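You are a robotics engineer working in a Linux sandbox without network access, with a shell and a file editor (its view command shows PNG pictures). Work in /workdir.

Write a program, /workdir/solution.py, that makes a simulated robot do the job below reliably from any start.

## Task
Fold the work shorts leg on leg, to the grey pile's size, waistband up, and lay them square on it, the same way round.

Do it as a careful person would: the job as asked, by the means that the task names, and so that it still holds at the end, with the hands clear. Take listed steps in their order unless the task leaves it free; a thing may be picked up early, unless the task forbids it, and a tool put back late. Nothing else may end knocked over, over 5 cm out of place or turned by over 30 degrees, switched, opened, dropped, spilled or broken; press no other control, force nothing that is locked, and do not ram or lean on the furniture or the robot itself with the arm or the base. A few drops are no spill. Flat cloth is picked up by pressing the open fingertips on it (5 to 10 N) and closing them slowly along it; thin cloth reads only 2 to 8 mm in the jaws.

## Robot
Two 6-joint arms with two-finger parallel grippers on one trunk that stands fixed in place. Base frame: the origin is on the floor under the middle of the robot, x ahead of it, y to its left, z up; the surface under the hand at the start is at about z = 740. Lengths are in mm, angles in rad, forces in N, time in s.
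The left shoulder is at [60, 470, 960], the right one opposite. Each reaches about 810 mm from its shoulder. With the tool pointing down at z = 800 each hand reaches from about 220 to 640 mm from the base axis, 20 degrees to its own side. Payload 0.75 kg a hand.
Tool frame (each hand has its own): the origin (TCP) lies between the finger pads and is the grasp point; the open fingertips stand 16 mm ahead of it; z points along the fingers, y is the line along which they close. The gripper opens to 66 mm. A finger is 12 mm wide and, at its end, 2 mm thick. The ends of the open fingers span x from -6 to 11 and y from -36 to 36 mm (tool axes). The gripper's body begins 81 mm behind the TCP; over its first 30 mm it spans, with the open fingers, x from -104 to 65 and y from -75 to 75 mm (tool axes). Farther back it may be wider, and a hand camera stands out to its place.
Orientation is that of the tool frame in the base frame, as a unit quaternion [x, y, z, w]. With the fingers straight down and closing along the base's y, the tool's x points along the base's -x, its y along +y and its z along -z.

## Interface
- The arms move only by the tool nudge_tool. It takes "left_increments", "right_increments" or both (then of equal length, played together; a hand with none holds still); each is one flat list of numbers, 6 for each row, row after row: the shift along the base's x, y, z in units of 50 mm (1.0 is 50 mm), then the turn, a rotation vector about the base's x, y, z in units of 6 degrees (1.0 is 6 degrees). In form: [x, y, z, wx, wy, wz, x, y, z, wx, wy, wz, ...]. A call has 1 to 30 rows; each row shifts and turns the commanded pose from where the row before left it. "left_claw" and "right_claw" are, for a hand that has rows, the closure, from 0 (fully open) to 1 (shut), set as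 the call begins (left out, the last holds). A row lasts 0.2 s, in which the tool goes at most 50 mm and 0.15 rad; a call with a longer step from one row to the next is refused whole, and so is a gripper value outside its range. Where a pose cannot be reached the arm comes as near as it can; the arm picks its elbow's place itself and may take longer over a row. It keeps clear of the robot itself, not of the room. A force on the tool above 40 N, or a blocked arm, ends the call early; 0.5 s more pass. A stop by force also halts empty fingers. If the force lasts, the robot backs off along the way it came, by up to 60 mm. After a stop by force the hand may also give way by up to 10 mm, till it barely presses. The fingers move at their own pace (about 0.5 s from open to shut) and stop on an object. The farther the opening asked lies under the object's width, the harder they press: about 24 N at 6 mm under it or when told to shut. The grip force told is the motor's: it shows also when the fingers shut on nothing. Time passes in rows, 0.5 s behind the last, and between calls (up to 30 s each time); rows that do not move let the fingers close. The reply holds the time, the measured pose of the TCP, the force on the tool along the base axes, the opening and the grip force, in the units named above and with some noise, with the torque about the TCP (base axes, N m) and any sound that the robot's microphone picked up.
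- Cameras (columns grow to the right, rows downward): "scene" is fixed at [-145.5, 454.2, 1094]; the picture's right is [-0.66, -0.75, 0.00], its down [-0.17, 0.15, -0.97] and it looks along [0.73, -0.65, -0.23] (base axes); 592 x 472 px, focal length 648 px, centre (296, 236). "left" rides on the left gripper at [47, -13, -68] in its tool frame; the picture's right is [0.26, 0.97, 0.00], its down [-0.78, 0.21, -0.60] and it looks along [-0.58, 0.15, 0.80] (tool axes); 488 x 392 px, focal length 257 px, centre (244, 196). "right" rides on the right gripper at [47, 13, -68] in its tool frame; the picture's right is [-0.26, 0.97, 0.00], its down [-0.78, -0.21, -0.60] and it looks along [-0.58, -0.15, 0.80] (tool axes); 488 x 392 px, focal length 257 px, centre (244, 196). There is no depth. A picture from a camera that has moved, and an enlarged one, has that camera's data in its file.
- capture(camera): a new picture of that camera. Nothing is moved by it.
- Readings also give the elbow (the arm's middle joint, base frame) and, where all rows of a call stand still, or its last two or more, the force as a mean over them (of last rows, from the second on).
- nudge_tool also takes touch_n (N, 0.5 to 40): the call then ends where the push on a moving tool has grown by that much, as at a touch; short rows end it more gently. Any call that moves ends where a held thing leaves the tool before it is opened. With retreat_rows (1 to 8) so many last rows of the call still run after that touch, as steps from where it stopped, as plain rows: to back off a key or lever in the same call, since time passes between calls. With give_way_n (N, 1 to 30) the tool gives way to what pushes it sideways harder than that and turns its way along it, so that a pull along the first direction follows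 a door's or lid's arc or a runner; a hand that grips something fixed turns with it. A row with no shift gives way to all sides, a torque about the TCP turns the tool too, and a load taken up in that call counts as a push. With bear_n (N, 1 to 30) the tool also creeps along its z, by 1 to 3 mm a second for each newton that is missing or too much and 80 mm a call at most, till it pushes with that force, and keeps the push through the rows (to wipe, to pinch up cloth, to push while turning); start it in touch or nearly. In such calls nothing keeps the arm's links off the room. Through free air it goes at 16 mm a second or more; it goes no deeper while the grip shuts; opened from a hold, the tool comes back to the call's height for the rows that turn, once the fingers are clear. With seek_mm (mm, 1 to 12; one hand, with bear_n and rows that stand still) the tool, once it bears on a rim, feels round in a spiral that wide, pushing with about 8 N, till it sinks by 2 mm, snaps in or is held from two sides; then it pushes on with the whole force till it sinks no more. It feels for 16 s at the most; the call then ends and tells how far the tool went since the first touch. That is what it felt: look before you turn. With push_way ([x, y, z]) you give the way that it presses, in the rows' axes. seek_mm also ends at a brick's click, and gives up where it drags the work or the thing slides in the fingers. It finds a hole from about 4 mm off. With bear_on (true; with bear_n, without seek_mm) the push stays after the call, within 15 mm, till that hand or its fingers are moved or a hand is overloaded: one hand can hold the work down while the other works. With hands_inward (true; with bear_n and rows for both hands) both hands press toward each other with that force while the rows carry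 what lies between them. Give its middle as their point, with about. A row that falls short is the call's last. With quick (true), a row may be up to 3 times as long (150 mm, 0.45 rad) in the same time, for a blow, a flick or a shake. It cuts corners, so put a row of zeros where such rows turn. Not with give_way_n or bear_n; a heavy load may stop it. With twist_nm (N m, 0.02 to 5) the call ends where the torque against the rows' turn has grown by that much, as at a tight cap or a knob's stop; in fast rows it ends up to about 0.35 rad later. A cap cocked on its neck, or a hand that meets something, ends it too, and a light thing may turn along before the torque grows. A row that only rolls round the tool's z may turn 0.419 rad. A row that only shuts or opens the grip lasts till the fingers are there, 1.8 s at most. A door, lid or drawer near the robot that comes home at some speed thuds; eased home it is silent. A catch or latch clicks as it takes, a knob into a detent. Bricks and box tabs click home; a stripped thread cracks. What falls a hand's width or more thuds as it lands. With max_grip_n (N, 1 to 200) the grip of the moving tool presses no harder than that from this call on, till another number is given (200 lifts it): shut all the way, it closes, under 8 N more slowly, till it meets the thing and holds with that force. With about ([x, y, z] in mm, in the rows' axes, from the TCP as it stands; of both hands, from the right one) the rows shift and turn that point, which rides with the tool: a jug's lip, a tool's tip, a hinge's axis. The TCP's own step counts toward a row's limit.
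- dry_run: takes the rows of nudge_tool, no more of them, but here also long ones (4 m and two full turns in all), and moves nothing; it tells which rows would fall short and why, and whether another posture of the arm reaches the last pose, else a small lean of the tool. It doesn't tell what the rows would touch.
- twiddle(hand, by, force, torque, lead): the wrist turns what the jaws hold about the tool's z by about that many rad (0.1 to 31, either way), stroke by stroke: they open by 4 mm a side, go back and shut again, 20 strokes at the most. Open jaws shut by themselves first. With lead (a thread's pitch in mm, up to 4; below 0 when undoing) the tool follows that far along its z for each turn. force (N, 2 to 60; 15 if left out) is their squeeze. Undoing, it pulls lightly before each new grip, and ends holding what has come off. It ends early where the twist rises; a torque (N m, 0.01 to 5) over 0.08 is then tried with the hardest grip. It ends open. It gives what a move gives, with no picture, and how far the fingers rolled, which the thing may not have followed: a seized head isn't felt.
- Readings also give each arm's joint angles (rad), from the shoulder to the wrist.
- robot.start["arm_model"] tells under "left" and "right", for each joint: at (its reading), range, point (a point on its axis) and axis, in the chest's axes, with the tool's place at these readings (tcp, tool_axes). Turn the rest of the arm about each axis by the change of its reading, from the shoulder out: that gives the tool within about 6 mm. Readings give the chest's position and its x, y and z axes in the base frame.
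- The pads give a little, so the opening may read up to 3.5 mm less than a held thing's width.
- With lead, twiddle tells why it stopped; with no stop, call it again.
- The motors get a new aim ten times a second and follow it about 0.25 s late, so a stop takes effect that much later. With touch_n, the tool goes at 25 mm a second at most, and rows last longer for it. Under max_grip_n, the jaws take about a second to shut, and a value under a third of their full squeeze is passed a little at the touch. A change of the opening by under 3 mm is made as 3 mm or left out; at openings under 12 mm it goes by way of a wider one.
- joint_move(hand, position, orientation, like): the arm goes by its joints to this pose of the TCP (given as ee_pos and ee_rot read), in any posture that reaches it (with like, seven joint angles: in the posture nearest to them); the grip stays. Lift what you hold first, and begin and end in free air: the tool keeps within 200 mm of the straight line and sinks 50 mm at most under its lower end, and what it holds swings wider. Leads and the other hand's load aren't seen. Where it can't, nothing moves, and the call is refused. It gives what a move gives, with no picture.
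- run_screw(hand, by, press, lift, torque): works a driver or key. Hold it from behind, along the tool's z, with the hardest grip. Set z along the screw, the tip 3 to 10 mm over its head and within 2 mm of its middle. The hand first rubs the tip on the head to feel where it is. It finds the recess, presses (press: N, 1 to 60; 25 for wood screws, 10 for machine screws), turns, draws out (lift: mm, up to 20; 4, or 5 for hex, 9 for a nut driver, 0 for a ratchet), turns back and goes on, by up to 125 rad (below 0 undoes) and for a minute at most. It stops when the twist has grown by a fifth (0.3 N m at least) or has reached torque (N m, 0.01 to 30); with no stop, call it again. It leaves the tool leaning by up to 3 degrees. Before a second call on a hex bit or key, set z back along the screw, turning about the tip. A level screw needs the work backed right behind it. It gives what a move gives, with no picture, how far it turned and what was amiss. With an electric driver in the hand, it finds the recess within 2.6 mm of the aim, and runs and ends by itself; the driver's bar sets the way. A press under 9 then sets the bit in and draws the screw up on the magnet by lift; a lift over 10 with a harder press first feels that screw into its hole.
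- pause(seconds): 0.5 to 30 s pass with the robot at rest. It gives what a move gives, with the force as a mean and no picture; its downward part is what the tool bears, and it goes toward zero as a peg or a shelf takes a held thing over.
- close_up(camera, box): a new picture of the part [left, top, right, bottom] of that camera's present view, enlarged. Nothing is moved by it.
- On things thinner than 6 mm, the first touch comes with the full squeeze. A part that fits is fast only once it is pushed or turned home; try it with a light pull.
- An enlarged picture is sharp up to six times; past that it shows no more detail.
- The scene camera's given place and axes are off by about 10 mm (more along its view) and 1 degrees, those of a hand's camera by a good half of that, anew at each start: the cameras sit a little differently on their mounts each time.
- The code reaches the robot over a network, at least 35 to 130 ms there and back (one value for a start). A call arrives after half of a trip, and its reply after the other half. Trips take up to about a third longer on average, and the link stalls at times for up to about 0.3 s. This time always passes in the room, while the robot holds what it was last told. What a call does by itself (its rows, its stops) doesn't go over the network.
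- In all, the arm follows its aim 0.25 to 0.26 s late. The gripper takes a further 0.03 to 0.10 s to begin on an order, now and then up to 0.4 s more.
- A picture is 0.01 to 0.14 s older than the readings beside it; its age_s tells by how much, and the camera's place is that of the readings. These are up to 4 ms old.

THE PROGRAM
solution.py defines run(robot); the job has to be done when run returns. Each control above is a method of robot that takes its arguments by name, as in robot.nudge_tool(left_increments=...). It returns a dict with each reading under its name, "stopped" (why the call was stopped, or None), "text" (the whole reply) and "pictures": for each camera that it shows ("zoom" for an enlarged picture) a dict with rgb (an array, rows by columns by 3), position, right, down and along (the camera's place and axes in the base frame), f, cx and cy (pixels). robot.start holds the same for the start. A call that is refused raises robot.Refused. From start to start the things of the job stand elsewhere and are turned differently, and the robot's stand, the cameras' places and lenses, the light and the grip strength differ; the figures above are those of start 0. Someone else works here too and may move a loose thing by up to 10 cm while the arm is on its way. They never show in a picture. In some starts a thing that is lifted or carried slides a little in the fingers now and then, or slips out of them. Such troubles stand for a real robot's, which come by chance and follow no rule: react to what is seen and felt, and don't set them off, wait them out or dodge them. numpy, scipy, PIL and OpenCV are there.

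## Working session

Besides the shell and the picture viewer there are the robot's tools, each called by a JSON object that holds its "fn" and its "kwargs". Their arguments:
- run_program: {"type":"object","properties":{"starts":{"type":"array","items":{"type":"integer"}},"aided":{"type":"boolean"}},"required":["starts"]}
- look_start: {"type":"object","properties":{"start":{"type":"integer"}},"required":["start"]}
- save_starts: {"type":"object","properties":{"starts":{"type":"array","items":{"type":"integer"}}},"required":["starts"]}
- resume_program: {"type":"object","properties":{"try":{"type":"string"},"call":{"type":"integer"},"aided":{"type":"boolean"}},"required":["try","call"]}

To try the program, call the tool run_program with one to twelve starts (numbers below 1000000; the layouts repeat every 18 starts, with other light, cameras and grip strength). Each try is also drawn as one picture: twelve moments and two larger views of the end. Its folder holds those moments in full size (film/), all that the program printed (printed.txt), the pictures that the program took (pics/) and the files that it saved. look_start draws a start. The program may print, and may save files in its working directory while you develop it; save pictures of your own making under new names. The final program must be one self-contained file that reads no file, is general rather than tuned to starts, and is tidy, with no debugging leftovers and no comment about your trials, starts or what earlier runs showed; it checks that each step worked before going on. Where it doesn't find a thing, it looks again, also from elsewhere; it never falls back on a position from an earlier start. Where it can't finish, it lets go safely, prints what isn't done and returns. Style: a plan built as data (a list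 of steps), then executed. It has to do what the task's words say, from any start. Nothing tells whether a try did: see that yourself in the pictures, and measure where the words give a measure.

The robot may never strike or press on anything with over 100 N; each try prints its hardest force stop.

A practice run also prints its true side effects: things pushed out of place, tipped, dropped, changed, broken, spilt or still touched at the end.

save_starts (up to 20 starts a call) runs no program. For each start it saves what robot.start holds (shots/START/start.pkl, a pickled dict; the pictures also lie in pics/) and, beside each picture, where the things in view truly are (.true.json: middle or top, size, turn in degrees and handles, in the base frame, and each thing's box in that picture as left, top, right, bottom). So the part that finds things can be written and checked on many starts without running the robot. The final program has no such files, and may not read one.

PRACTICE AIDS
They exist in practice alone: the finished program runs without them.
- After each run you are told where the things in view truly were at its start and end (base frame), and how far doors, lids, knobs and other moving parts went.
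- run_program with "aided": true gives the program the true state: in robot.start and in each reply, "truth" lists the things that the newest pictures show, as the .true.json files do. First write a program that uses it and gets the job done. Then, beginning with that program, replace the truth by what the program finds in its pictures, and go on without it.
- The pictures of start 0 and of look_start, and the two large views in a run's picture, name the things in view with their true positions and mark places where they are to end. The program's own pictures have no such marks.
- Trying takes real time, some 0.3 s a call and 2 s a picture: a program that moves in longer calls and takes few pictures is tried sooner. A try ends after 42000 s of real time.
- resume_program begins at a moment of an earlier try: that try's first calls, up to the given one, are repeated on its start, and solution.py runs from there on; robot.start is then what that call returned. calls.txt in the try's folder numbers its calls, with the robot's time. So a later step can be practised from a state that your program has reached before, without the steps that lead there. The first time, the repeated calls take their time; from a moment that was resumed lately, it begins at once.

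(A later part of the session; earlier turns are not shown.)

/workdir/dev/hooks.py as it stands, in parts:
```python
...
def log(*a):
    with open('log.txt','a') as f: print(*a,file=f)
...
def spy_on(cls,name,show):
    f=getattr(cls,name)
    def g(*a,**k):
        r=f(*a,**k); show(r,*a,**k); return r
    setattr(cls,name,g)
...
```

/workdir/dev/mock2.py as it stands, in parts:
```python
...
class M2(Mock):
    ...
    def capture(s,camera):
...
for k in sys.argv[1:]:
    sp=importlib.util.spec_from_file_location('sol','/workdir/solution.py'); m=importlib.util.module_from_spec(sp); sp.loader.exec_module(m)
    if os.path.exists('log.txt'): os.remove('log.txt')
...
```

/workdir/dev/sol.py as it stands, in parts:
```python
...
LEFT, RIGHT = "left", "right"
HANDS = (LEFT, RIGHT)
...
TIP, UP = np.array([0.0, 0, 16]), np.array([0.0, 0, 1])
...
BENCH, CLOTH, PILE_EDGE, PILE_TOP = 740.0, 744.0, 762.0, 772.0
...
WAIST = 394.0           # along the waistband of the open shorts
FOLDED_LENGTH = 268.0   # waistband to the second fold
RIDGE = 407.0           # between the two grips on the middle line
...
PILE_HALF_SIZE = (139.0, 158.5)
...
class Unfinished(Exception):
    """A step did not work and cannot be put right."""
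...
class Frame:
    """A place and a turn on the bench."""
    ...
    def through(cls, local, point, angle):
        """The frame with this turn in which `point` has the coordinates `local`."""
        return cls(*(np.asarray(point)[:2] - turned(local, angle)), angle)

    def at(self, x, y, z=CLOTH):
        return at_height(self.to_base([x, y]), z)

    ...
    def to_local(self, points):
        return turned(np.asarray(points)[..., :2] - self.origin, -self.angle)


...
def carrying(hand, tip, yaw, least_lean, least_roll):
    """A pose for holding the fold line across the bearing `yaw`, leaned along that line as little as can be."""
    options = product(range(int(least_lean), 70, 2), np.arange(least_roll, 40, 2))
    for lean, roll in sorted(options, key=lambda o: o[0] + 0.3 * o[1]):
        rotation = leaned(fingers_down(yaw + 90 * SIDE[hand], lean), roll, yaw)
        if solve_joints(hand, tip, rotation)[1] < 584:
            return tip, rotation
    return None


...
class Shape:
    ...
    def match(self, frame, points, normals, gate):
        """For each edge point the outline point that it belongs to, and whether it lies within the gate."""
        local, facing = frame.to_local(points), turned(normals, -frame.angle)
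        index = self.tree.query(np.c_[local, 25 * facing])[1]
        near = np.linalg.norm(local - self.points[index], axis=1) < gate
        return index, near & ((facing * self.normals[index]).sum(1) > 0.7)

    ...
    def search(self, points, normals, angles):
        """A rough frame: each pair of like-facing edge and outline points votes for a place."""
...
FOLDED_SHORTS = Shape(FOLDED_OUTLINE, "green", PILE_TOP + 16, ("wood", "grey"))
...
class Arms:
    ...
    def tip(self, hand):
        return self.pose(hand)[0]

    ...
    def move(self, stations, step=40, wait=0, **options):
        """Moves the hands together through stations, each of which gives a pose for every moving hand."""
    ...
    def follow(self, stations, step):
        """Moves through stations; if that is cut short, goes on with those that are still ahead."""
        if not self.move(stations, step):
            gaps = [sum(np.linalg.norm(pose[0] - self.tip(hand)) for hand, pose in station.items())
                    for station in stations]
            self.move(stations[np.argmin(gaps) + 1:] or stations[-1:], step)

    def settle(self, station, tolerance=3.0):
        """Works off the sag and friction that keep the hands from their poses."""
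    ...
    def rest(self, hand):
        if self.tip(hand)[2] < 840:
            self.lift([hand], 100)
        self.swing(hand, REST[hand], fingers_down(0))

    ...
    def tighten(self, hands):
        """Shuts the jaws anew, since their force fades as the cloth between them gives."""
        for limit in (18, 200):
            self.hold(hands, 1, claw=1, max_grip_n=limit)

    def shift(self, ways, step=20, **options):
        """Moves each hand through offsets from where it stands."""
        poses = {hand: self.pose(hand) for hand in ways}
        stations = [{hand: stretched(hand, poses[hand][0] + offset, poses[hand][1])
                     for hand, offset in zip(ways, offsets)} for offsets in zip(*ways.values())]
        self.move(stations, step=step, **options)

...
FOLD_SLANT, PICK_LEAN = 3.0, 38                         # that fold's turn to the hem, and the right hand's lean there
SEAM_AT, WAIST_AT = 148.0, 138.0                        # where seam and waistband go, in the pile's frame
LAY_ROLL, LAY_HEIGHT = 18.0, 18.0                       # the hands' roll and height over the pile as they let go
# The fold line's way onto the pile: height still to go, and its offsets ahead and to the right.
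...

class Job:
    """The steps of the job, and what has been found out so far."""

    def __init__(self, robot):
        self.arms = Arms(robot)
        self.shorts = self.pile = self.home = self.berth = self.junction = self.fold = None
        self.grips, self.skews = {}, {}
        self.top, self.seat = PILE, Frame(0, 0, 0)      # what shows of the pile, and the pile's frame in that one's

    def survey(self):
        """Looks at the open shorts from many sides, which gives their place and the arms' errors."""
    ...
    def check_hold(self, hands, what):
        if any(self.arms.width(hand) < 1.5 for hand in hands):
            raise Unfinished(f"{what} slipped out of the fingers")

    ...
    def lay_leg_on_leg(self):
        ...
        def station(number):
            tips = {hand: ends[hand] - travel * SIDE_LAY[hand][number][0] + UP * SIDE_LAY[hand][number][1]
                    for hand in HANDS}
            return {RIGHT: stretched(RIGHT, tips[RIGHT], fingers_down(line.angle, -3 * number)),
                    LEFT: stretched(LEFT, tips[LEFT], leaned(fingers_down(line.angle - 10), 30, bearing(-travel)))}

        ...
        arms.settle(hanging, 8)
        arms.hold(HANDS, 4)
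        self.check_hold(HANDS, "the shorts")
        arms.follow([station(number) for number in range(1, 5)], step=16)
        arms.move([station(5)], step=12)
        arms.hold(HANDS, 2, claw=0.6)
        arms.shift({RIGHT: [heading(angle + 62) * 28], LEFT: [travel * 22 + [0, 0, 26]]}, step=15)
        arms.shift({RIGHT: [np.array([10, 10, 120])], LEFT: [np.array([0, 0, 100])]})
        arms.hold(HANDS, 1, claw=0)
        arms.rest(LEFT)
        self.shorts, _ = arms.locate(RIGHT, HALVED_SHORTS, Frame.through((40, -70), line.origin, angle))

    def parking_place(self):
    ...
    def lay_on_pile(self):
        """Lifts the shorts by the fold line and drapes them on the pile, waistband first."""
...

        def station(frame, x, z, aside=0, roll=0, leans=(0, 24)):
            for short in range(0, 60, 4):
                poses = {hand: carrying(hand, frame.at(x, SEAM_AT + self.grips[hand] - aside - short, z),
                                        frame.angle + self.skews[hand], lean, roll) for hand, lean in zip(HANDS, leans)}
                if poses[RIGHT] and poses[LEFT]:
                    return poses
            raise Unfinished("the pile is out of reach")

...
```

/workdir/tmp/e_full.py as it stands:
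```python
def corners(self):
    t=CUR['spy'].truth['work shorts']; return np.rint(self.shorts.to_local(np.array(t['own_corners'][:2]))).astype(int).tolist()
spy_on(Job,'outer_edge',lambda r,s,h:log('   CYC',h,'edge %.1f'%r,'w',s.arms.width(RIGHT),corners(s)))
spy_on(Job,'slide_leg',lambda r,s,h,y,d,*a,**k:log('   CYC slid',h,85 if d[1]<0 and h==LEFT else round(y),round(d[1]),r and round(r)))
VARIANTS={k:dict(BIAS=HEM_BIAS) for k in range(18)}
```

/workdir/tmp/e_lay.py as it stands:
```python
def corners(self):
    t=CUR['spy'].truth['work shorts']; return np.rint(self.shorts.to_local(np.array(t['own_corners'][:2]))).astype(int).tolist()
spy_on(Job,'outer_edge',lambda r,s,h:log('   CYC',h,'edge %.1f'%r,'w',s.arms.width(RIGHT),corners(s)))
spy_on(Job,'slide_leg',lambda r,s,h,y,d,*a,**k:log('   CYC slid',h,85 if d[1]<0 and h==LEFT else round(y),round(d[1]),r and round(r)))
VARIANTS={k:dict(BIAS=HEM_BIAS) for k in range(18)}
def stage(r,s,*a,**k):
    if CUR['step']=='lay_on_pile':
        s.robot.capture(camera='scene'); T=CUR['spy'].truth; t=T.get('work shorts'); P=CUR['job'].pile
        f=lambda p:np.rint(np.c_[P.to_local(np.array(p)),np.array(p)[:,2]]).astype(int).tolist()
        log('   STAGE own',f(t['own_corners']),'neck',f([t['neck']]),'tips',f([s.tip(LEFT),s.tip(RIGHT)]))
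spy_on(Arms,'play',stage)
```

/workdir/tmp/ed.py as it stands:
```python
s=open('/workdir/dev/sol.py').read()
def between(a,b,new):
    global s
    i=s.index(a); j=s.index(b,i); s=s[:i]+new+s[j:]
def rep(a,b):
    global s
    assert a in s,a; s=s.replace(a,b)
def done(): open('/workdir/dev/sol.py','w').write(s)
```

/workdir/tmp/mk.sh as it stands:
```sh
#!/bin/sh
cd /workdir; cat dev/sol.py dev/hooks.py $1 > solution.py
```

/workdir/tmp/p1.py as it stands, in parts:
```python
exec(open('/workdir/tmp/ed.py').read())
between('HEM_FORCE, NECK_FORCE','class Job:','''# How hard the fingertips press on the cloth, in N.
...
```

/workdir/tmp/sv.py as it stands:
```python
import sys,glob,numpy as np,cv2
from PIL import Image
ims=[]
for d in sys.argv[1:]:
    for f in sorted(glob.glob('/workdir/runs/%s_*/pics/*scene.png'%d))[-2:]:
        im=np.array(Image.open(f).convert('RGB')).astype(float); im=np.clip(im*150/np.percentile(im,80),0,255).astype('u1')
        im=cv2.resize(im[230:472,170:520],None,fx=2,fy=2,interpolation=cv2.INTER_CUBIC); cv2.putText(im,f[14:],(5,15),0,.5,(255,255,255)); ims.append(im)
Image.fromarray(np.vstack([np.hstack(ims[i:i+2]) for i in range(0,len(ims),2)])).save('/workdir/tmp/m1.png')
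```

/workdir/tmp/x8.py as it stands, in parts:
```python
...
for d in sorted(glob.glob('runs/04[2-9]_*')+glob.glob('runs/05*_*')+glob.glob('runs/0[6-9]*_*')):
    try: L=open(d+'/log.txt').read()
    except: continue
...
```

```bash
cd /workdir; python3 - <<'E'
exec(open('/workdir/tmp/ed.py').read())
rep('np.arange(least_roll, 40, 2))','np.arange(least_roll, 48, 2))')
between('LAY_ROLL, LAY_HEIGHT','\n\nclass Job','''LAY_HEIGHT = 18.0                                       # the hands' height over the pile as they let go
# The fold line's way onto the pile: height still to go, offsets ahead and to the right, and the least roll of the
# left and the right hand, which swings the hanging cloth ahead.
LAY_PATH = [(247, 8, 33, (0, 34)), (221, 20, 33, (1, 34)), (152, 42, 37, (6, 32)), (136, 4, 16, (8, 28)),
            (80, 0, 4, (12, 22)), (25, 0, 0, (16, 18)), (0, 0, 0, (18, 18))]
LET_GO = [(4, 16), (28, 32), (28, 130)]                 # the open hands' way out of the fold: back and up
''')
between('        def station(frame, x, z, aside=0, roll=0','        arms.hold(HANDS, 1, claw=0)\n        arms.rest(RIGHT)\n\n    def inspect','''        def station(frame, x, z, aside=0, rolls=(0, 0), leans=(0, 24)):
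            for short in range(0, 60, 4):
                poses = {hand: carrying(hand, frame.at(x, SEAM_AT + self.grips[hand] - aside - short, z),
                                        frame.angle + self.skews[hand], lean, roll)
                         for hand, lean, roll in zip(HANDS, leans, rolls)}
                if poses[RIGHT] and poses[LEFT]:
                    return poses
            raise Unfinished("the pile is out of reach")

        def laying(height, ahead, aside, rolls):
            return station(pile, WAIST_AT - drop + height + ahead, PILE_TOP + LAY_HEIGHT + height, aside, rolls)

        here = Frame.through((0, SEAM_AT + self.grips[LEFT]), arms.tip(LEFT), self.fold.angle)
        hanging = laying(*LAY_PATH[0])
        arms.move([station(here, 0, z, leans=(18, 30)) for z in (900, PILE_TOP + drop + 45)], step=25)
        arms.tighten(HANDS)
        arms.move([hanging], step=20)
        arms.settle(hanging, 5)
        # A taut fold line holds the hands together and splays what hangs from it, so it is given some slack.
        strain = self.grips[LEFT] - self.grips[RIGHT] - np.linalg.norm(arms.tip(LEFT) - arms.tip(RIGHT))
        self.grips[RIGHT] += np.clip(1.5 * (strain - 2), 0, 10)
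        arms.hold(HANDS, 6)
        self.check_hold(HANDS, "the shorts")
        *way, laid = [laying(*waypoint) for waypoint in LAY_PATH[1:]]
        arms.follow(way, step=14)
        arms.move([laid], step=10)
        arms.settle(laid, 5)
        arms.hold(HANDS, 2, claw=0.7)
        arms.shift({hand: [up * UP - back * pile.ahead for back, up in LET_GO] for hand in HANDS}, step=14)
''')
done()
E
cat > tmp/lay.py <<'E'
"""lay.py 'python overrides': builds solution.py that resumes any of the saved states at lay_on_pile"""
import sys,re,base64,glob,os
S={}
for d in glob.glob('/workdir/runs/05[68]_*')+glob.glob('/workdir/runs/0[7-9]*_*')+glob.glob('/workdir/runs/1*_*'):
    if not os.path.exists(d+'/state10.pkl') or not os.path.exists(d+'/state1.pkl'): continue
    L=open(d+'/log.txt').read(); n=int(re.search(r'STEP 10 lay_on_pile after call (\d+)',L)[1])
    t=float([l for l in open(d+'/calls.txt') if l.startswith('%d '%n)][0].split()[1])
    w=re.search(r'PICKED \[(\S+), (\S+)\]',L[L.index('STEP 9'):].split('UNPINCH')[-1])
    S[os.path.basename(d)]=(n,t,float(w[1]),float(w[2]),base64.b64encode(open(d+'/state10.pkl','rb').read()).decode())
if len(sys.argv)<2: print({k:v[:4] for k,v in sorted(S.items())}); sys.exit()
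src=open('/workdir/dev/sol.py').read()+'\nSTATES=%r\n'%S+'''
import pickle,base64
def look(robot):
    T={}
    for t in robot.capture(camera='scene').get('truth') or []: T[t['name'],t['centre'][2]<755]=t
    return T
def show(tag,T,P):
    t=T['work shorts',False]; p=P.to_local(np.array(t['corners']+t['own_corners']+[t['neck']])); r=lambda a:np.rint(a).astype(int).tolist()
    print(tag,'x',r([p[:,0].min(),p[:,0].max()]),'y',r([p[:,1].min(),p[:,1].max()]),'waist',r(p[6:8]),'neck',r(p[8]),'hem',r(p[4:6]),'top',t['top_z'])
def run(robot):
    s=robot.start; name=min(STATES,key=lambda k:abs(STATES[k][1]-s['time'])+abs(STATES[k][2]-s['left_width'])+abs(STATES[k][3]-s['right_width']))
    job=Job(robot); _,_,st,(job.arms.errors,job.arms.tints)=pickle.loads(base64.b64decode(STATES[name][4]))
    job.__dict__.update({a:Frame(*b[1:]) if isinstance(b,tuple) and b[0]=='F' else b for a,b in st.items()})
    T=look(robot); p=T.get(('folded shorts',False)); P=Frame(*p['centre'][:2],p['yaw']+90) if p else job.pile
    hold=job.arms.hold
    def spy(hands,count,**k):
        if k.get('claw')==0.7: show(name+' held',look(robot),P)
        return hold(hands,count,**k)
    job.arms.hold=spy
    job.lay_on_pile(); show('free',look(robot),P); after(job,P)
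def after(job,P): pass
'''+sys.argv[1]+'\n'
open('/workdir/solution.py','w').write(src)
E
python3 tmp/lay.py; tmp/mk.sh tmp/e_full.py; timeout 550 python3 dev/mock2.py 4 1 2>&1 | cut -c1-170 | tail -20; python3 tmp/lay.py "pass"
```

```text
{'056_start216': (160, 257.0, 6.1, 7.6), '056_start217': (156, 234.9, 6.7, 7.5), '056_start219': (154, 235.9, 6.9, 5.6), '056_start220': (159, 254.9, 6.3, 6.6), '056_start221': (158, 251.1, 6.3, 6.9), '056_start222': (189, 292.4, 6.2, 7.1), '056_start223': (154, 237.8, 7.0, 6.8), '056_start224': (153, 239.7, 6.7, 5.9), '056_start228': (150, 240.3, 6.7, 6.2), '056_start229': (163, 240.6, 7.0, 6.8), '056_start232': (152, 245.5, 6.6, 6.6), '056_start233': (152, 230.6, 6.4, 7.2), '058_start238': (153, 231.7, 7.5, 6.6), '058_start256': (158, 238.5, 7.0, 6.7), '058_start274': (160, 248.5, 6.3, 7.8)}
start 4
  call 136: right table [ 544.1 -206.7  756.6] 737.0
  call 137: right table [ 544.1 -206.7  756.6] 737.0
  call 138: right table [ 544.1 -206.7  756.6] 737.0
  call 139: right table [ 544.1 -206.7  756.6] 737.0
  time 308 calls 178
   BERTH (501,531,0.0) (424,202,-18.0)
start 1
  call 62: hands near 15 [529.5   6.9 864.8] [260.2  15.7 961.8]
  call 63: hands near 20 [529.7   6.7 834.9] [260.2  15.7 961.8]
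  call 139: right table [ 565.9 -253.4  756.6] 737.0
  call 140: right table [ 565.9 -253.4  756.6] 737.0
  call 141: right table [ 565.9 -253.4  756.6] 737.0
  call 142: right table [ 565.9 -253.4  756.6] 737.0
  time 313 calls 181
   BERTH (393,475,3.1) (399,147,2.0)
```

{"fn": "resume_program", "kwargs": {"try": "058_start238", "call": 153, "aided": true}}

```text
start 238: the program ran to its end; ended at 260 s after 17 calls; force stops 0; side effects: shorts pile was pushed out of place; picture: runs/064_start238/film.png
truly, at the start (base frame, mm): work shorts middle [473.0, 50.0, 743.0], its own corners (two of the hem, then the upper outer ends) [[235.0, -267.0, 746.0], [235.0, 367.0, 746.0], [715.0, 248.0, 747.0], [714.0, -145.0, 750.0]], the middle of its top edge [715.0, 50.0, 743.0], 100% lying open; scrap tray middle [330.0, -370.0, 756.0], turned -90.0 degrees; folded shorts middle [501.0, 531.0, 764.0], turned -90.0 degrees; folded shorts middle [495.0, 536.0, 748.0], turned -92.0 degrees
truly, at the end (base frame, mm): work shorts middle [409.0, 208.0, 784.0], its own corners (two of the hem, then the upper outer ends) [[398.0, 22.0, 779.0], [458.0, 35.0, 781.0], [535.0, 109.0, 772.0], [532.0, 105.0, 795.0]], the middle of its top edge [595.0, 289.0, 782.0], 31% lying open; folded shorts middle [414.0, 185.0, 764.0], turned -106.0 degrees; folded shorts middle [411.0, 192.0, 748.0], turned -106.0 degrees; worn gear middle [355.0, -510.0, 782.0], turned -90.0 degrees; ratchet cover middle [355.0, -523.0, 780.0], turned -90.0 degrees; scrap tray middle [330.0, -370.0, 756.0], turned -90.0 degrees; worn pawl middle [355.0, -542.0, 778.0], turned -90.0 degrees; new gear middle [550.0, -480.0, 765.0], turned -70.0 degrees; new pawl middle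 [519.0, -569.0, 761.0], turned -55.0 degrees
058_start238 held x [-116, 148] y [-160, 154] waist [[141, -35], [148, -38]] neck [147, 154] hem [[28, -160], [83, -131]] top 822.0
free x [-141, 144] y [-160, 158] waist [[136, -39], [134, -44]] neck [144, 151] hem [[28, -160], [82, -131]] top 816.0
```

{"fn": "resume_program", "kwargs": {"try": "058_start256", "call": 158, "aided": true}}

```text
start 256: the program ran to its end; ended at 266 s after 16 calls; force stops 0; side effects: shorts pile was pushed out of place; picture: runs/065_start256/film.png
truly, at the start (base frame, mm): work shorts middle [473.0, 50.0, 743.0], its own corners (two of the hem, then the upper outer ends) [[235.0, -267.0, 746.0], [235.0, 367.0, 746.0], [715.0, 248.0, 747.0], [714.0, -145.0, 750.0]], the middle of its top edge [715.0, 50.0, 743.0], 100% lying open; scrap tray middle [330.0, -370.0, 756.0], turned -90.0 degrees; folded shorts middle [501.0, 531.0, 764.0], turned -90.0 degrees
truly, at the end (base frame, mm): work shorts middle [401.0, 201.0, 783.0], its own corners (two of the hem, then the upper outer ends) [[386.0, 14.0, 779.0], [452.0, 29.0, 782.0], [517.0, 97.0, 774.0], [525.0, 91.0, 788.0]], the middle of its top edge [586.0, 276.0, 780.0], 31% lying open; folded shorts middle [410.0, 181.0, 764.0], turned -105.0 degrees; folded shorts middle [406.0, 189.0, 748.0], turned -106.0 degrees; worn gear middle [355.0, -510.0, 782.0], turned -90.0 degrees; scrap tray middle [330.0, -370.0, 756.0], turned -90.0 degrees; ratchet cover middle [355.0, -523.0, 780.0], turned -90.0 degrees; worn pawl middle [355.0, -542.0, 778.0], turned -90.0 degrees; new gear middle [550.0, -480.0, 765.0], turned -70.0 degrees; new pawl middle [519.0, -569.0, 761.0], turned -55.0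 degrees
058_start256 held x [-125, 144] y [-168, 142] waist [[125, -53], [142, -48]] neck [144, 140] hem [[20, -168], [80, -136]] top 820.0
free x [-146, 145] y [-168, 155] waist [[125, -53], [134, -57]] neck [145, 137] hem [[20, -168], [80, -136]] top 817.0
```

{"fn": "resume_program", "kwargs": {"try": "056_start229", "call": 163, "aided": true}}

```text
start 229: the program ran to its end; ended at 270 s after 18 calls; force stops 0; side effects: shorts pile was pushed out of place; picture: runs/066_start229/film.png
truly, at the start (base frame, mm): work shorts middle [423.0, 0.0, 743.0], its own corners (two of the hem, then the upper outer ends) [[185.0, -317.0, 746.0], [185.0, 317.0, 746.0], [665.0, 198.0, 747.0], [664.0, -195.0, 750.0]], the middle of its top edge [665.0, 0.0, 743.0], 100% lying open; folded shorts middle [336.0, 491.0, 764.0], turned -88.0 degrees; scrap tray middle [280.0, -420.0, 756.0], turned -90.0 degrees
truly, at the end (base frame, mm): work shorts middle [375.0, 161.0, 783.0], its own corners (two of the hem, then the upper outer ends) [[424.0, 6.0, 773.0], [501.0, 40.0, 775.0], [520.0, 109.0, 772.0], [523.0, 114.0, 802.0]], the middle of its top edge [510.0, 303.0, 783.0], 30% lying open; folded shorts middle [385.0, 136.0, 764.0], turned -83.0 degrees; folded shorts middle [380.0, 143.0, 748.0], turned -84.0 degrees; scrap tray middle [280.0, -420.0, 756.0], turned -90.0 degrees; worn gear middle [305.0, -560.0, 782.0], turned -90.0 degrees; ratchet cover middle [305.0, -573.0, 780.0], turned -90.0 degrees; worn pawl middle [305.0, -592.0, 778.0], turned -90.0 degrees; new gear middle [500.0, -530.0, 765.0], turned -70.0 degrees; new pawl middle [469.0, -619.0, 761.0], turned -55.0 degrees
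056_start229 held x [-114, 144] y [-134, 156] waist [[131, -43], [133, -36]] neck [144, 150] hem [[24, -134], [103, -109]] top 822.0
free x [-125, 144] y [-134, 159] waist [[131, -43], [134, -39]] neck [144, 151] hem [[23, -134], [103, -109]] top 814.0
```

{"fn": "resume_program", "kwargs": {"try": "056_start233", "call": 152, "aided": true}}

```text
start 233: the program ran to its end; ended at 265 s after 20 calls; force stops 0; side effects: shorts pile was pushed out of place; picture: runs/067_start233/film.png
truly, at the start (base frame, mm): work shorts middle [473.0, 50.0, 743.0], its own corners (two of the hem, then the upper outer ends) [[235.0, -267.0, 746.0], [235.0, 367.0, 746.0], [715.0, 248.0, 747.0], [714.0, -145.0, 750.0]], the middle of its top edge [715.0, 50.0, 743.0], 100% lying open; scrap tray middle [330.0, -370.0, 756.0], turned -90.0 degrees; folded shorts middle [422.0, 536.0, 764.0], turned -89.0 degrees
truly, at the end (base frame, mm): work shorts middle [401.0, 187.0, 783.0], its own corners (two of the hem, then the upper outer ends) [[436.0, 1.0, 782.0], [492.0, 29.0, 781.0], [539.0, 114.0, 775.0], [544.0, 115.0, 791.0]], the middle of its top edge [560.0, 309.0, 780.0], 31% lying open; folded shorts middle [403.0, 158.0, 764.0], turned -94.0 degrees; folded shorts middle [399.0, 165.0, 748.0], turned -94.0 degrees; worn gear middle [355.0, -510.0, 782.0], turned -90.0 degrees; ratchet cover middle [355.0, -523.0, 780.0], turned -90.0 degrees; scrap tray middle [330.0, -370.0, 756.0], turned -90.0 degrees; worn pawl middle [355.0, -542.0, 778.0], turned -90.0 degrees; new gear middle [550.0, -480.0, 765.0], turned -70.0 degrees; new pawl middle [519.0, -569.0, 761.0], turned -55.0 degrees
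056_start233 held x [-117, 145] y [-154, 161] waist [[140, -35], [145, -34]] neck [145, 161] hem [[44, -154], [98, -123]] top 814.0
free x [-123, 146] y [-154, 162] waist [[139, -34], [144, -33]] neck [146, 162] hem [[44, -154], [98, -122]] top 813.0
```

```bash
cd /workdir; cp solution.py tmp/last_exp.py; cp dev/sol_057.py solution.py; python3 tmp/sv.py 064 066 067
```

```text
(no output)
```

View /workdir/tmp/m1.png

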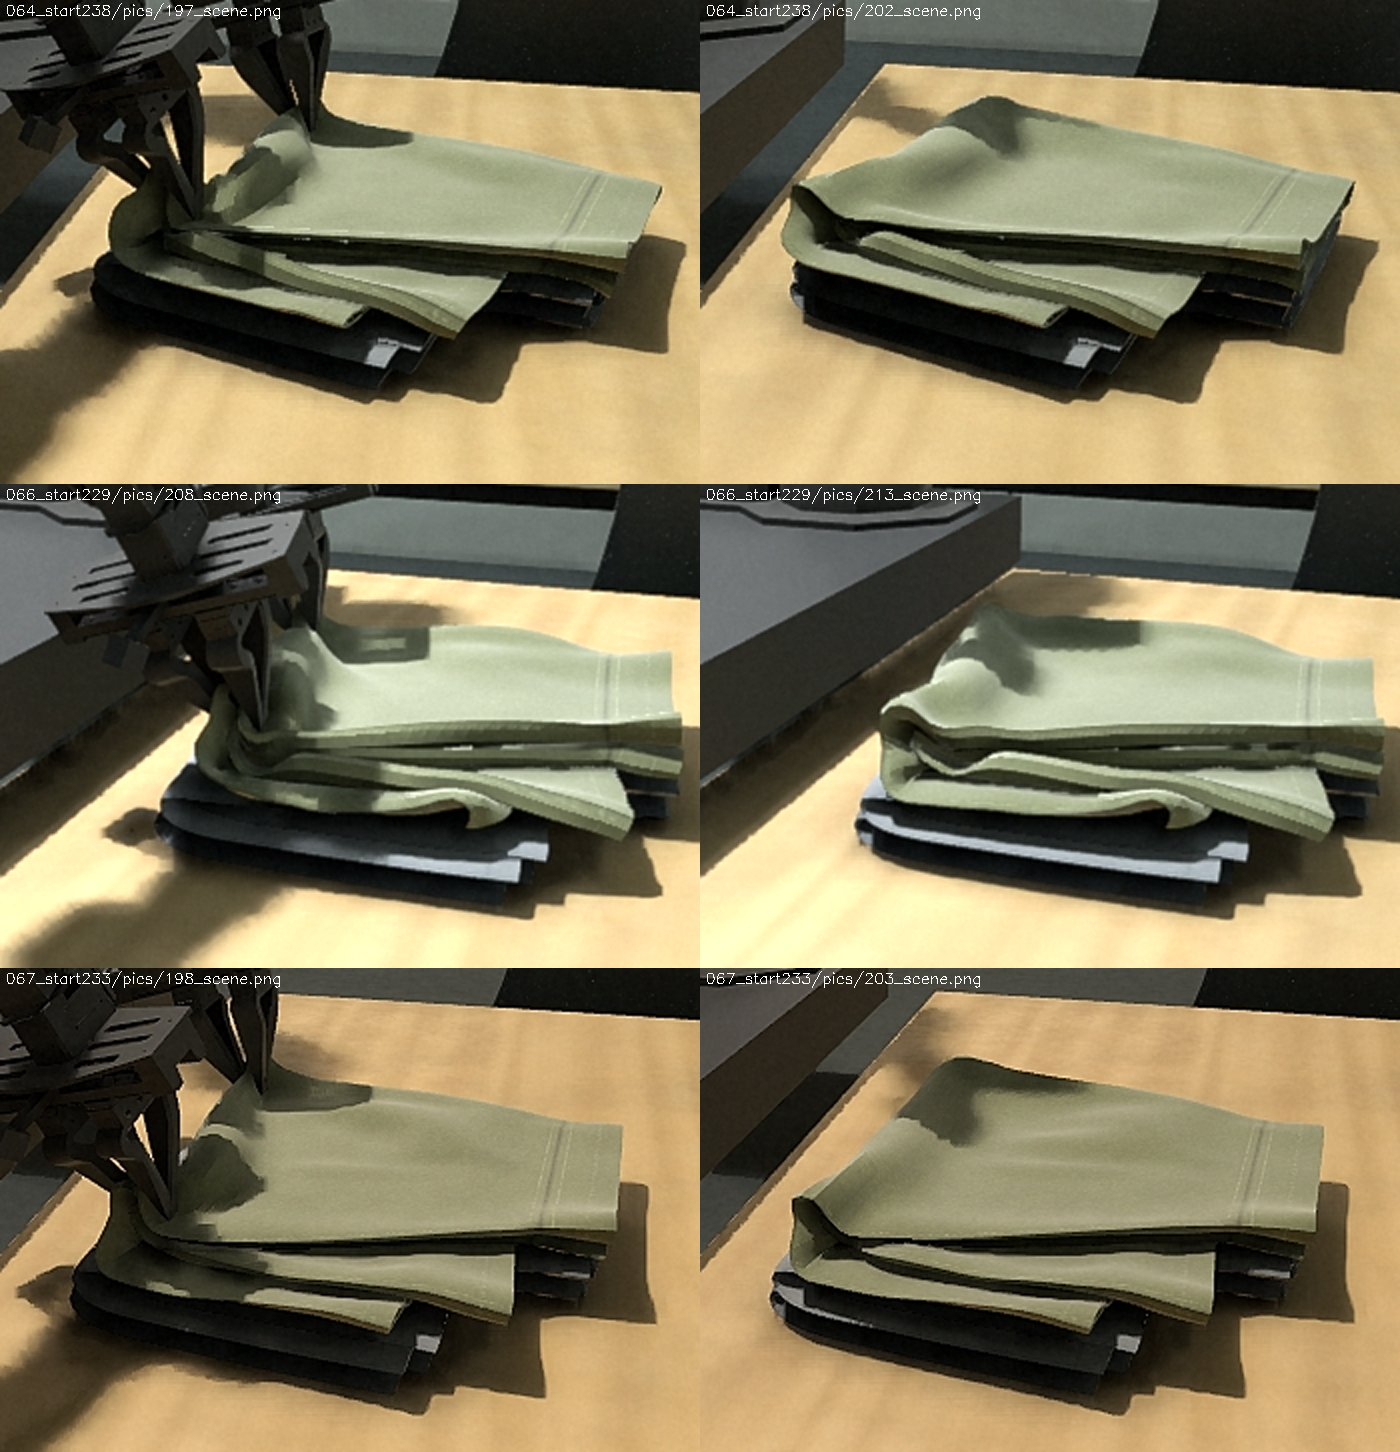

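```bash
cd /workdir; python3 tmp/lay.py "
WAIST_AT=134.0
LAY_PATH = [(247, 8, 33, (0, 34)), (221, 20, 33, (1, 34)), (152, 42, 37, (6, 24)), (136, 4, 16, (8, 18)),(80, 0, 4, (12, 12)), (25, 0, 0, (16, 16)), (0, 0, 0, (18, 18))]
_rest=Arms.rest
Arms.rest=lambda s,h:None
def after(job,P):
    arms=job.arms
    def st(x,z,inn=0): return {h:carrying(h,job.pile.at(x,SEAM_AT+job.grips[h]+inn*SIDE[h],z),job.pile.angle+job.skews[h],l,0) for h,l in zip(HANDS,(0,24))}
    arms.move([st(-112,850)],step=25,claw=0.7)
    arms.move([st(-112,820),st(-116,786)],step=12,wait=2)
    arms.move([st(-122,850),st(-130,900)],step=20)
    show('pat ',look(arms.robot),P)
"
```

```text
(no output)
```

{"fn": "resume_program", "kwargs": {"try": "056_start233", "call": 152, "aided": true}}

```text
start 233: the program ran to its end; ended at 262 s after 20 calls; force stops 0; side effects: shorts pile was pushed out of place; picture: runs/068_start233/film.png
truly, at the start (base frame, mm): work shorts middle [473.0, 50.0, 743.0], its own corners (two of the hem, then the upper outer ends) [[235.0, -267.0, 746.0], [235.0, 367.0, 746.0], [715.0, 248.0, 747.0], [714.0, -145.0, 750.0]], the middle of its top edge [715.0, 50.0, 743.0], 100% lying open; scrap tray middle [330.0, -370.0, 756.0], turned -90.0 degrees; folded shorts middle [422.0, 536.0, 764.0], turned -89.0 degrees
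truly, at the end (base frame, mm): work shorts middle [393.0, 186.0, 783.0], its own corners (two of the hem, then the upper outer ends) [[422.0, 4.0, 781.0], [489.0, 35.0, 784.0], [540.0, 117.0, 774.0], [542.0, 116.0, 791.0]], the middle of its top edge [553.0, 311.0, 781.0], 32% lying open; folded shorts middle [403.0, 158.0, 764.0], turned -94.0 degrees; folded shorts middle [399.0, 165.0, 748.0], turned -94.0 degrees
056_start233 held x [-124, 143] y [-152, 163] waist [[140, -32], [143, -32]] neck [141, 163] hem [[30, -152], [94, -117]] top 814.0
free x [-131, 142] y [-153, 163] waist [[140, -31], [142, -32]] neck [139, 163] hem [[30, -153], [94, -117]] top 813.0
pat  x [-131, 142] y [-152, 163] waist [[140, -31], [142, -32]] neck [139, 163] hem [[30, -152], [94, -117]] top 809.0
```

{"fn": "resume_program", "kwargs": {"try": "056_start229", "call": 163, "aided": true}}

```text
start 229: the program ran to its end; ended at 274 s after 21 calls; force stops 0; side effects: shorts pile was pushed out of place; picture: runs/069_start229/film.png
truly, at the start (base frame, mm): work shorts middle [423.0, 0.0, 743.0], its own corners (two of the hem, then the upper outer ends) [[185.0, -317.0, 746.0], [185.0, 317.0, 746.0], [665.0, 198.0, 747.0], [664.0, -195.0, 750.0]], the middle of its top edge [665.0, 0.0, 743.0], 100% lying open; folded shorts middle [336.0, 491.0, 764.0], turned -88.0 degrees; scrap tray middle [280.0, -420.0, 756.0], turned -90.0 degrees
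truly, at the end (base frame, mm): work shorts middle [368.0, 159.0, 783.0], its own corners (two of the hem, then the upper outer ends) [[414.0, -14.0, 774.0], [493.0, 37.0, 778.0], [517.0, 108.0, 773.0], [514.0, 106.0, 802.0]], the middle of its top edge [507.0, 297.0, 790.0], 31% lying open; folded shorts middle [385.0, 136.0, 764.0], turned -83.0 degrees; folded shorts middle [380.0, 143.0, 748.0], turned -84.0 degrees
056_start229 held x [-137, 141] y [-152, 157] waist [[128, -44], [131, -36]] neck [141, 150] hem [[11, -152], [95, -111]] top 824.0
free x [-147, 141] y [-152, 159] waist [[128, -44], [124, -45]] neck [141, 145] hem [[11, -152], [95, -111]] top 818.0
pat  x [-146, 141] y [-152, 161] waist [[128, -44], [124, -45]] neck [141, 145] hem [[11, -152], [95, -111]] top 814.0
```

{"fn": "resume_program", "kwargs": {"try": "058_start256", "call": 158, "aided": true}}

```text
start 256: the program ran to its end; ended at 269 s after 19 calls; force stops 0; side effects: shorts pile was pushed out of place; picture: runs/070_start256/film.png
truly, at the start (base frame, mm): work shorts middle [473.0, 50.0, 743.0], its own corners (two of the hem, then the upper outer ends) [[235.0, -267.0, 746.0], [235.0, 367.0, 746.0], [715.0, 248.0, 747.0], [714.0, -145.0, 750.0]], the middle of its top edge [715.0, 50.0, 743.0], 100% lying open; scrap tray middle [330.0, -370.0, 756.0], turned -90.0 degrees; folded shorts middle [501.0, 531.0, 764.0], turned -90.0 degrees
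truly, at the end (base frame, mm): work shorts middle [406.0, 205.0, 783.0], its own corners (two of the hem, then the upper outer ends) [[388.0, 15.0, 780.0], [470.0, 39.0, 782.0], [535.0, 106.0, 774.0], [533.0, 104.0, 790.0]], the middle of its top edge [587.0, 290.0, 788.0], 32% lying open; folded shorts middle [410.0, 181.0, 764.0], turned -105.0 degrees; folded shorts middle [406.0, 189.0, 748.0], turned -106.0 degrees
058_start256 held x [-122, 144] y [-166, 156] waist [[141, -39], [144, -38]] neck [142, 156] hem [[22, -166], [95, -122]] top 820.0
free x [-143, 143] y [-166, 156] waist [[140, -40], [139, -44]] neck [143, 151] hem [[22, -166], [95, -122]] top 816.0
pat  x [-144, 143] y [-166, 156] waist [[140, -40], [139, -43]] neck [143, 151] hem [[22, -166], [95, -122]] top 815.0
```

{"fn": "resume_program", "kwargs": {"try": "058_start238", "call": 153, "aided": true}}

```text
start 238: the program ran to its end; ended at 263 s after 20 calls; force stops 0; side effects: shorts pile was pushed out of place; picture: runs/071_start238/film.png
truly, at the start (base frame, mm): work shorts middle [473.0, 50.0, 743.0], its own corners (two of the hem, then the upper outer ends) [[235.0, -267.0, 746.0], [235.0, 367.0, 746.0], [715.0, 248.0, 747.0], [714.0, -145.0, 750.0]], the middle of its top edge [715.0, 50.0, 743.0], 100% lying open; scrap tray middle [330.0, -370.0, 756.0], turned -90.0 degrees; folded shorts middle [501.0, 531.0, 764.0], turned -90.0 degrees; folded shorts middle [495.0, 536.0, 748.0], turned -92.0 degrees
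truly, at the end (base frame, mm): work shorts middle [400.0, 209.0, 783.0], its own corners (two of the hem, then the upper outer ends) [[381.0, 22.0, 777.0], [450.0, 38.0, 783.0], [528.0, 109.0, 774.0], [520.0, 102.0, 793.0]], the middle of its top edge [586.0, 285.0, 789.0], 32% lying open; folded shorts middle [414.0, 185.0, 764.0], turned -106.0 degrees; folded shorts middle [411.0, 192.0, 748.0], turned -106.0 degrees
058_start238 held x [-129, 144] y [-165, 153] waist [[135, -37], [143, -38]] neck [144, 152] hem [[12, -165], [74, -131]] top 822.0
free x [-153, 138] y [-165, 159] waist [[130, -41], [124, -51]] neck [138, 144] hem [[12, -165], [74, -132]] top 815.0
pat  x [-155, 137] y [-165, 159] waist [[129, -41], [124, -50]] neck [137, 144] hem [[12, -165], [74, -131]] top 811.0
```

```bash
cd /workdir; cp dev/sol_057.py solution.py; python3 tmp/sv.py 068 069 070
```

```text
(no output)
```

View /workdir/tmp/m1.png

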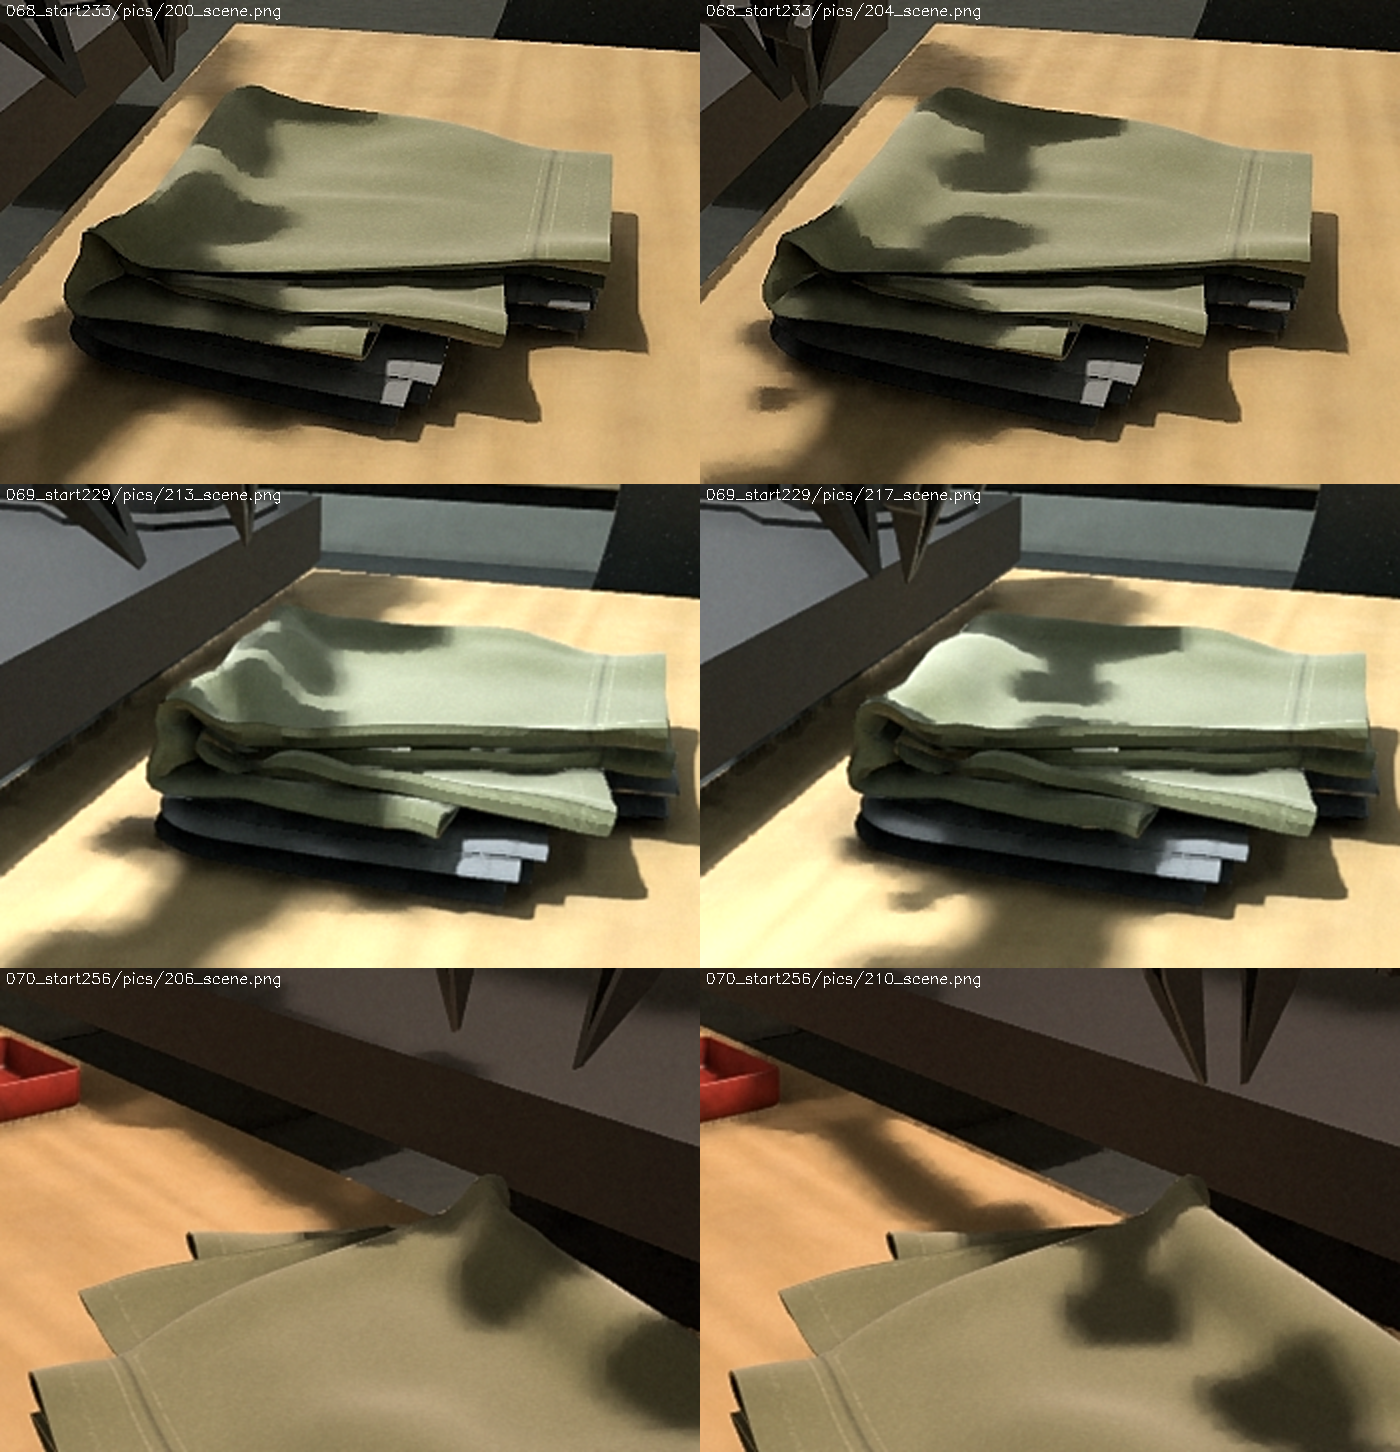

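```bash
cd /workdir; python3 - <<'E'
exec(open('/workdir/tmp/ed.py').read())
rep('(152, 42, 37, (6, 32)), (136, 4, 16, (8, 28)),\n            (80, 0, 4, (12, 22)), (25, 0, 0, (16, 18))','(152, 42, 37, (6, 28)), (136, 4, 16, (8, 23)),\n            (80, 0, 4, (12, 17)), (25, 0, 0, (16, 17))')
rep('(247, 8, 33','(244, 8, 33')
rep('FOLDED_LENGTH = 268.0','FOLDED_LENGTH = 265.0')
rep('148.0, 138.0','148.0, 135.0')
done()
E
cat tmp/e_full.py > tmp/e_lay.py; cat >> tmp/e_lay.py <<'E'
def insp(r,s):
    sh,e=CUR['loc']; p=s.pile.to_local(e[0][FOLDED_SHORTS.match(sh,*e,40)[1]]); o=(abs(p)-PILE_HALF_SIZE).max(1)
    log('   INSP',len(p),np.percentile(o,[90,97,99]).round().tolist(),np.percentile(p,[1,99],axis=0).round().tolist(),s.seat)
spy_on(Job,'inspect_stack',insp)
E
grep -n "LAY_PATH = " -B4 -A3 dev/sol.py; tmp/mk.sh tmp/e_lay.py; timeout 550 python3 dev/mock2.py 4 2>&1 | cut -c1-170 | tail -4
```

```text
782-SEAM_AT, WAIST_AT = 148.0, 135.0                        # where seam and waistband go, in the pile's frame
783-LAY_HEIGHT = 18.0                                       # the hands' height over the pile as they let go
784-# The fold line's way onto the pile: height still to go, offsets ahead and to the right, and the least roll of the
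785-# left and the right hand, which swings the hanging cloth ahead.
786:LAY_PATH = [(244, 8, 33, (0, 34)), (221, 20, 33, (1, 34)), (152, 42, 37, (6, 28)), (136, 4, 16, (8, 23)),
787-            (80, 0, 4, (12, 17)), (25, 0, 0, (16, 17)), (0, 0, 0, (18, 18))]
788-LET_GO = [(4, 16), (28, 32), (28, 130)]                 # the open hands' way out of the fold: back and up
789-
  call 138: right table [ 546.2 -204.4  756.6] 737.0
  call 139: right table [ 546.2 -204.4  756.6] 737.0
  time 308 calls 178
   BERTH (501,531,0.0) (424,202,-18.0)
```

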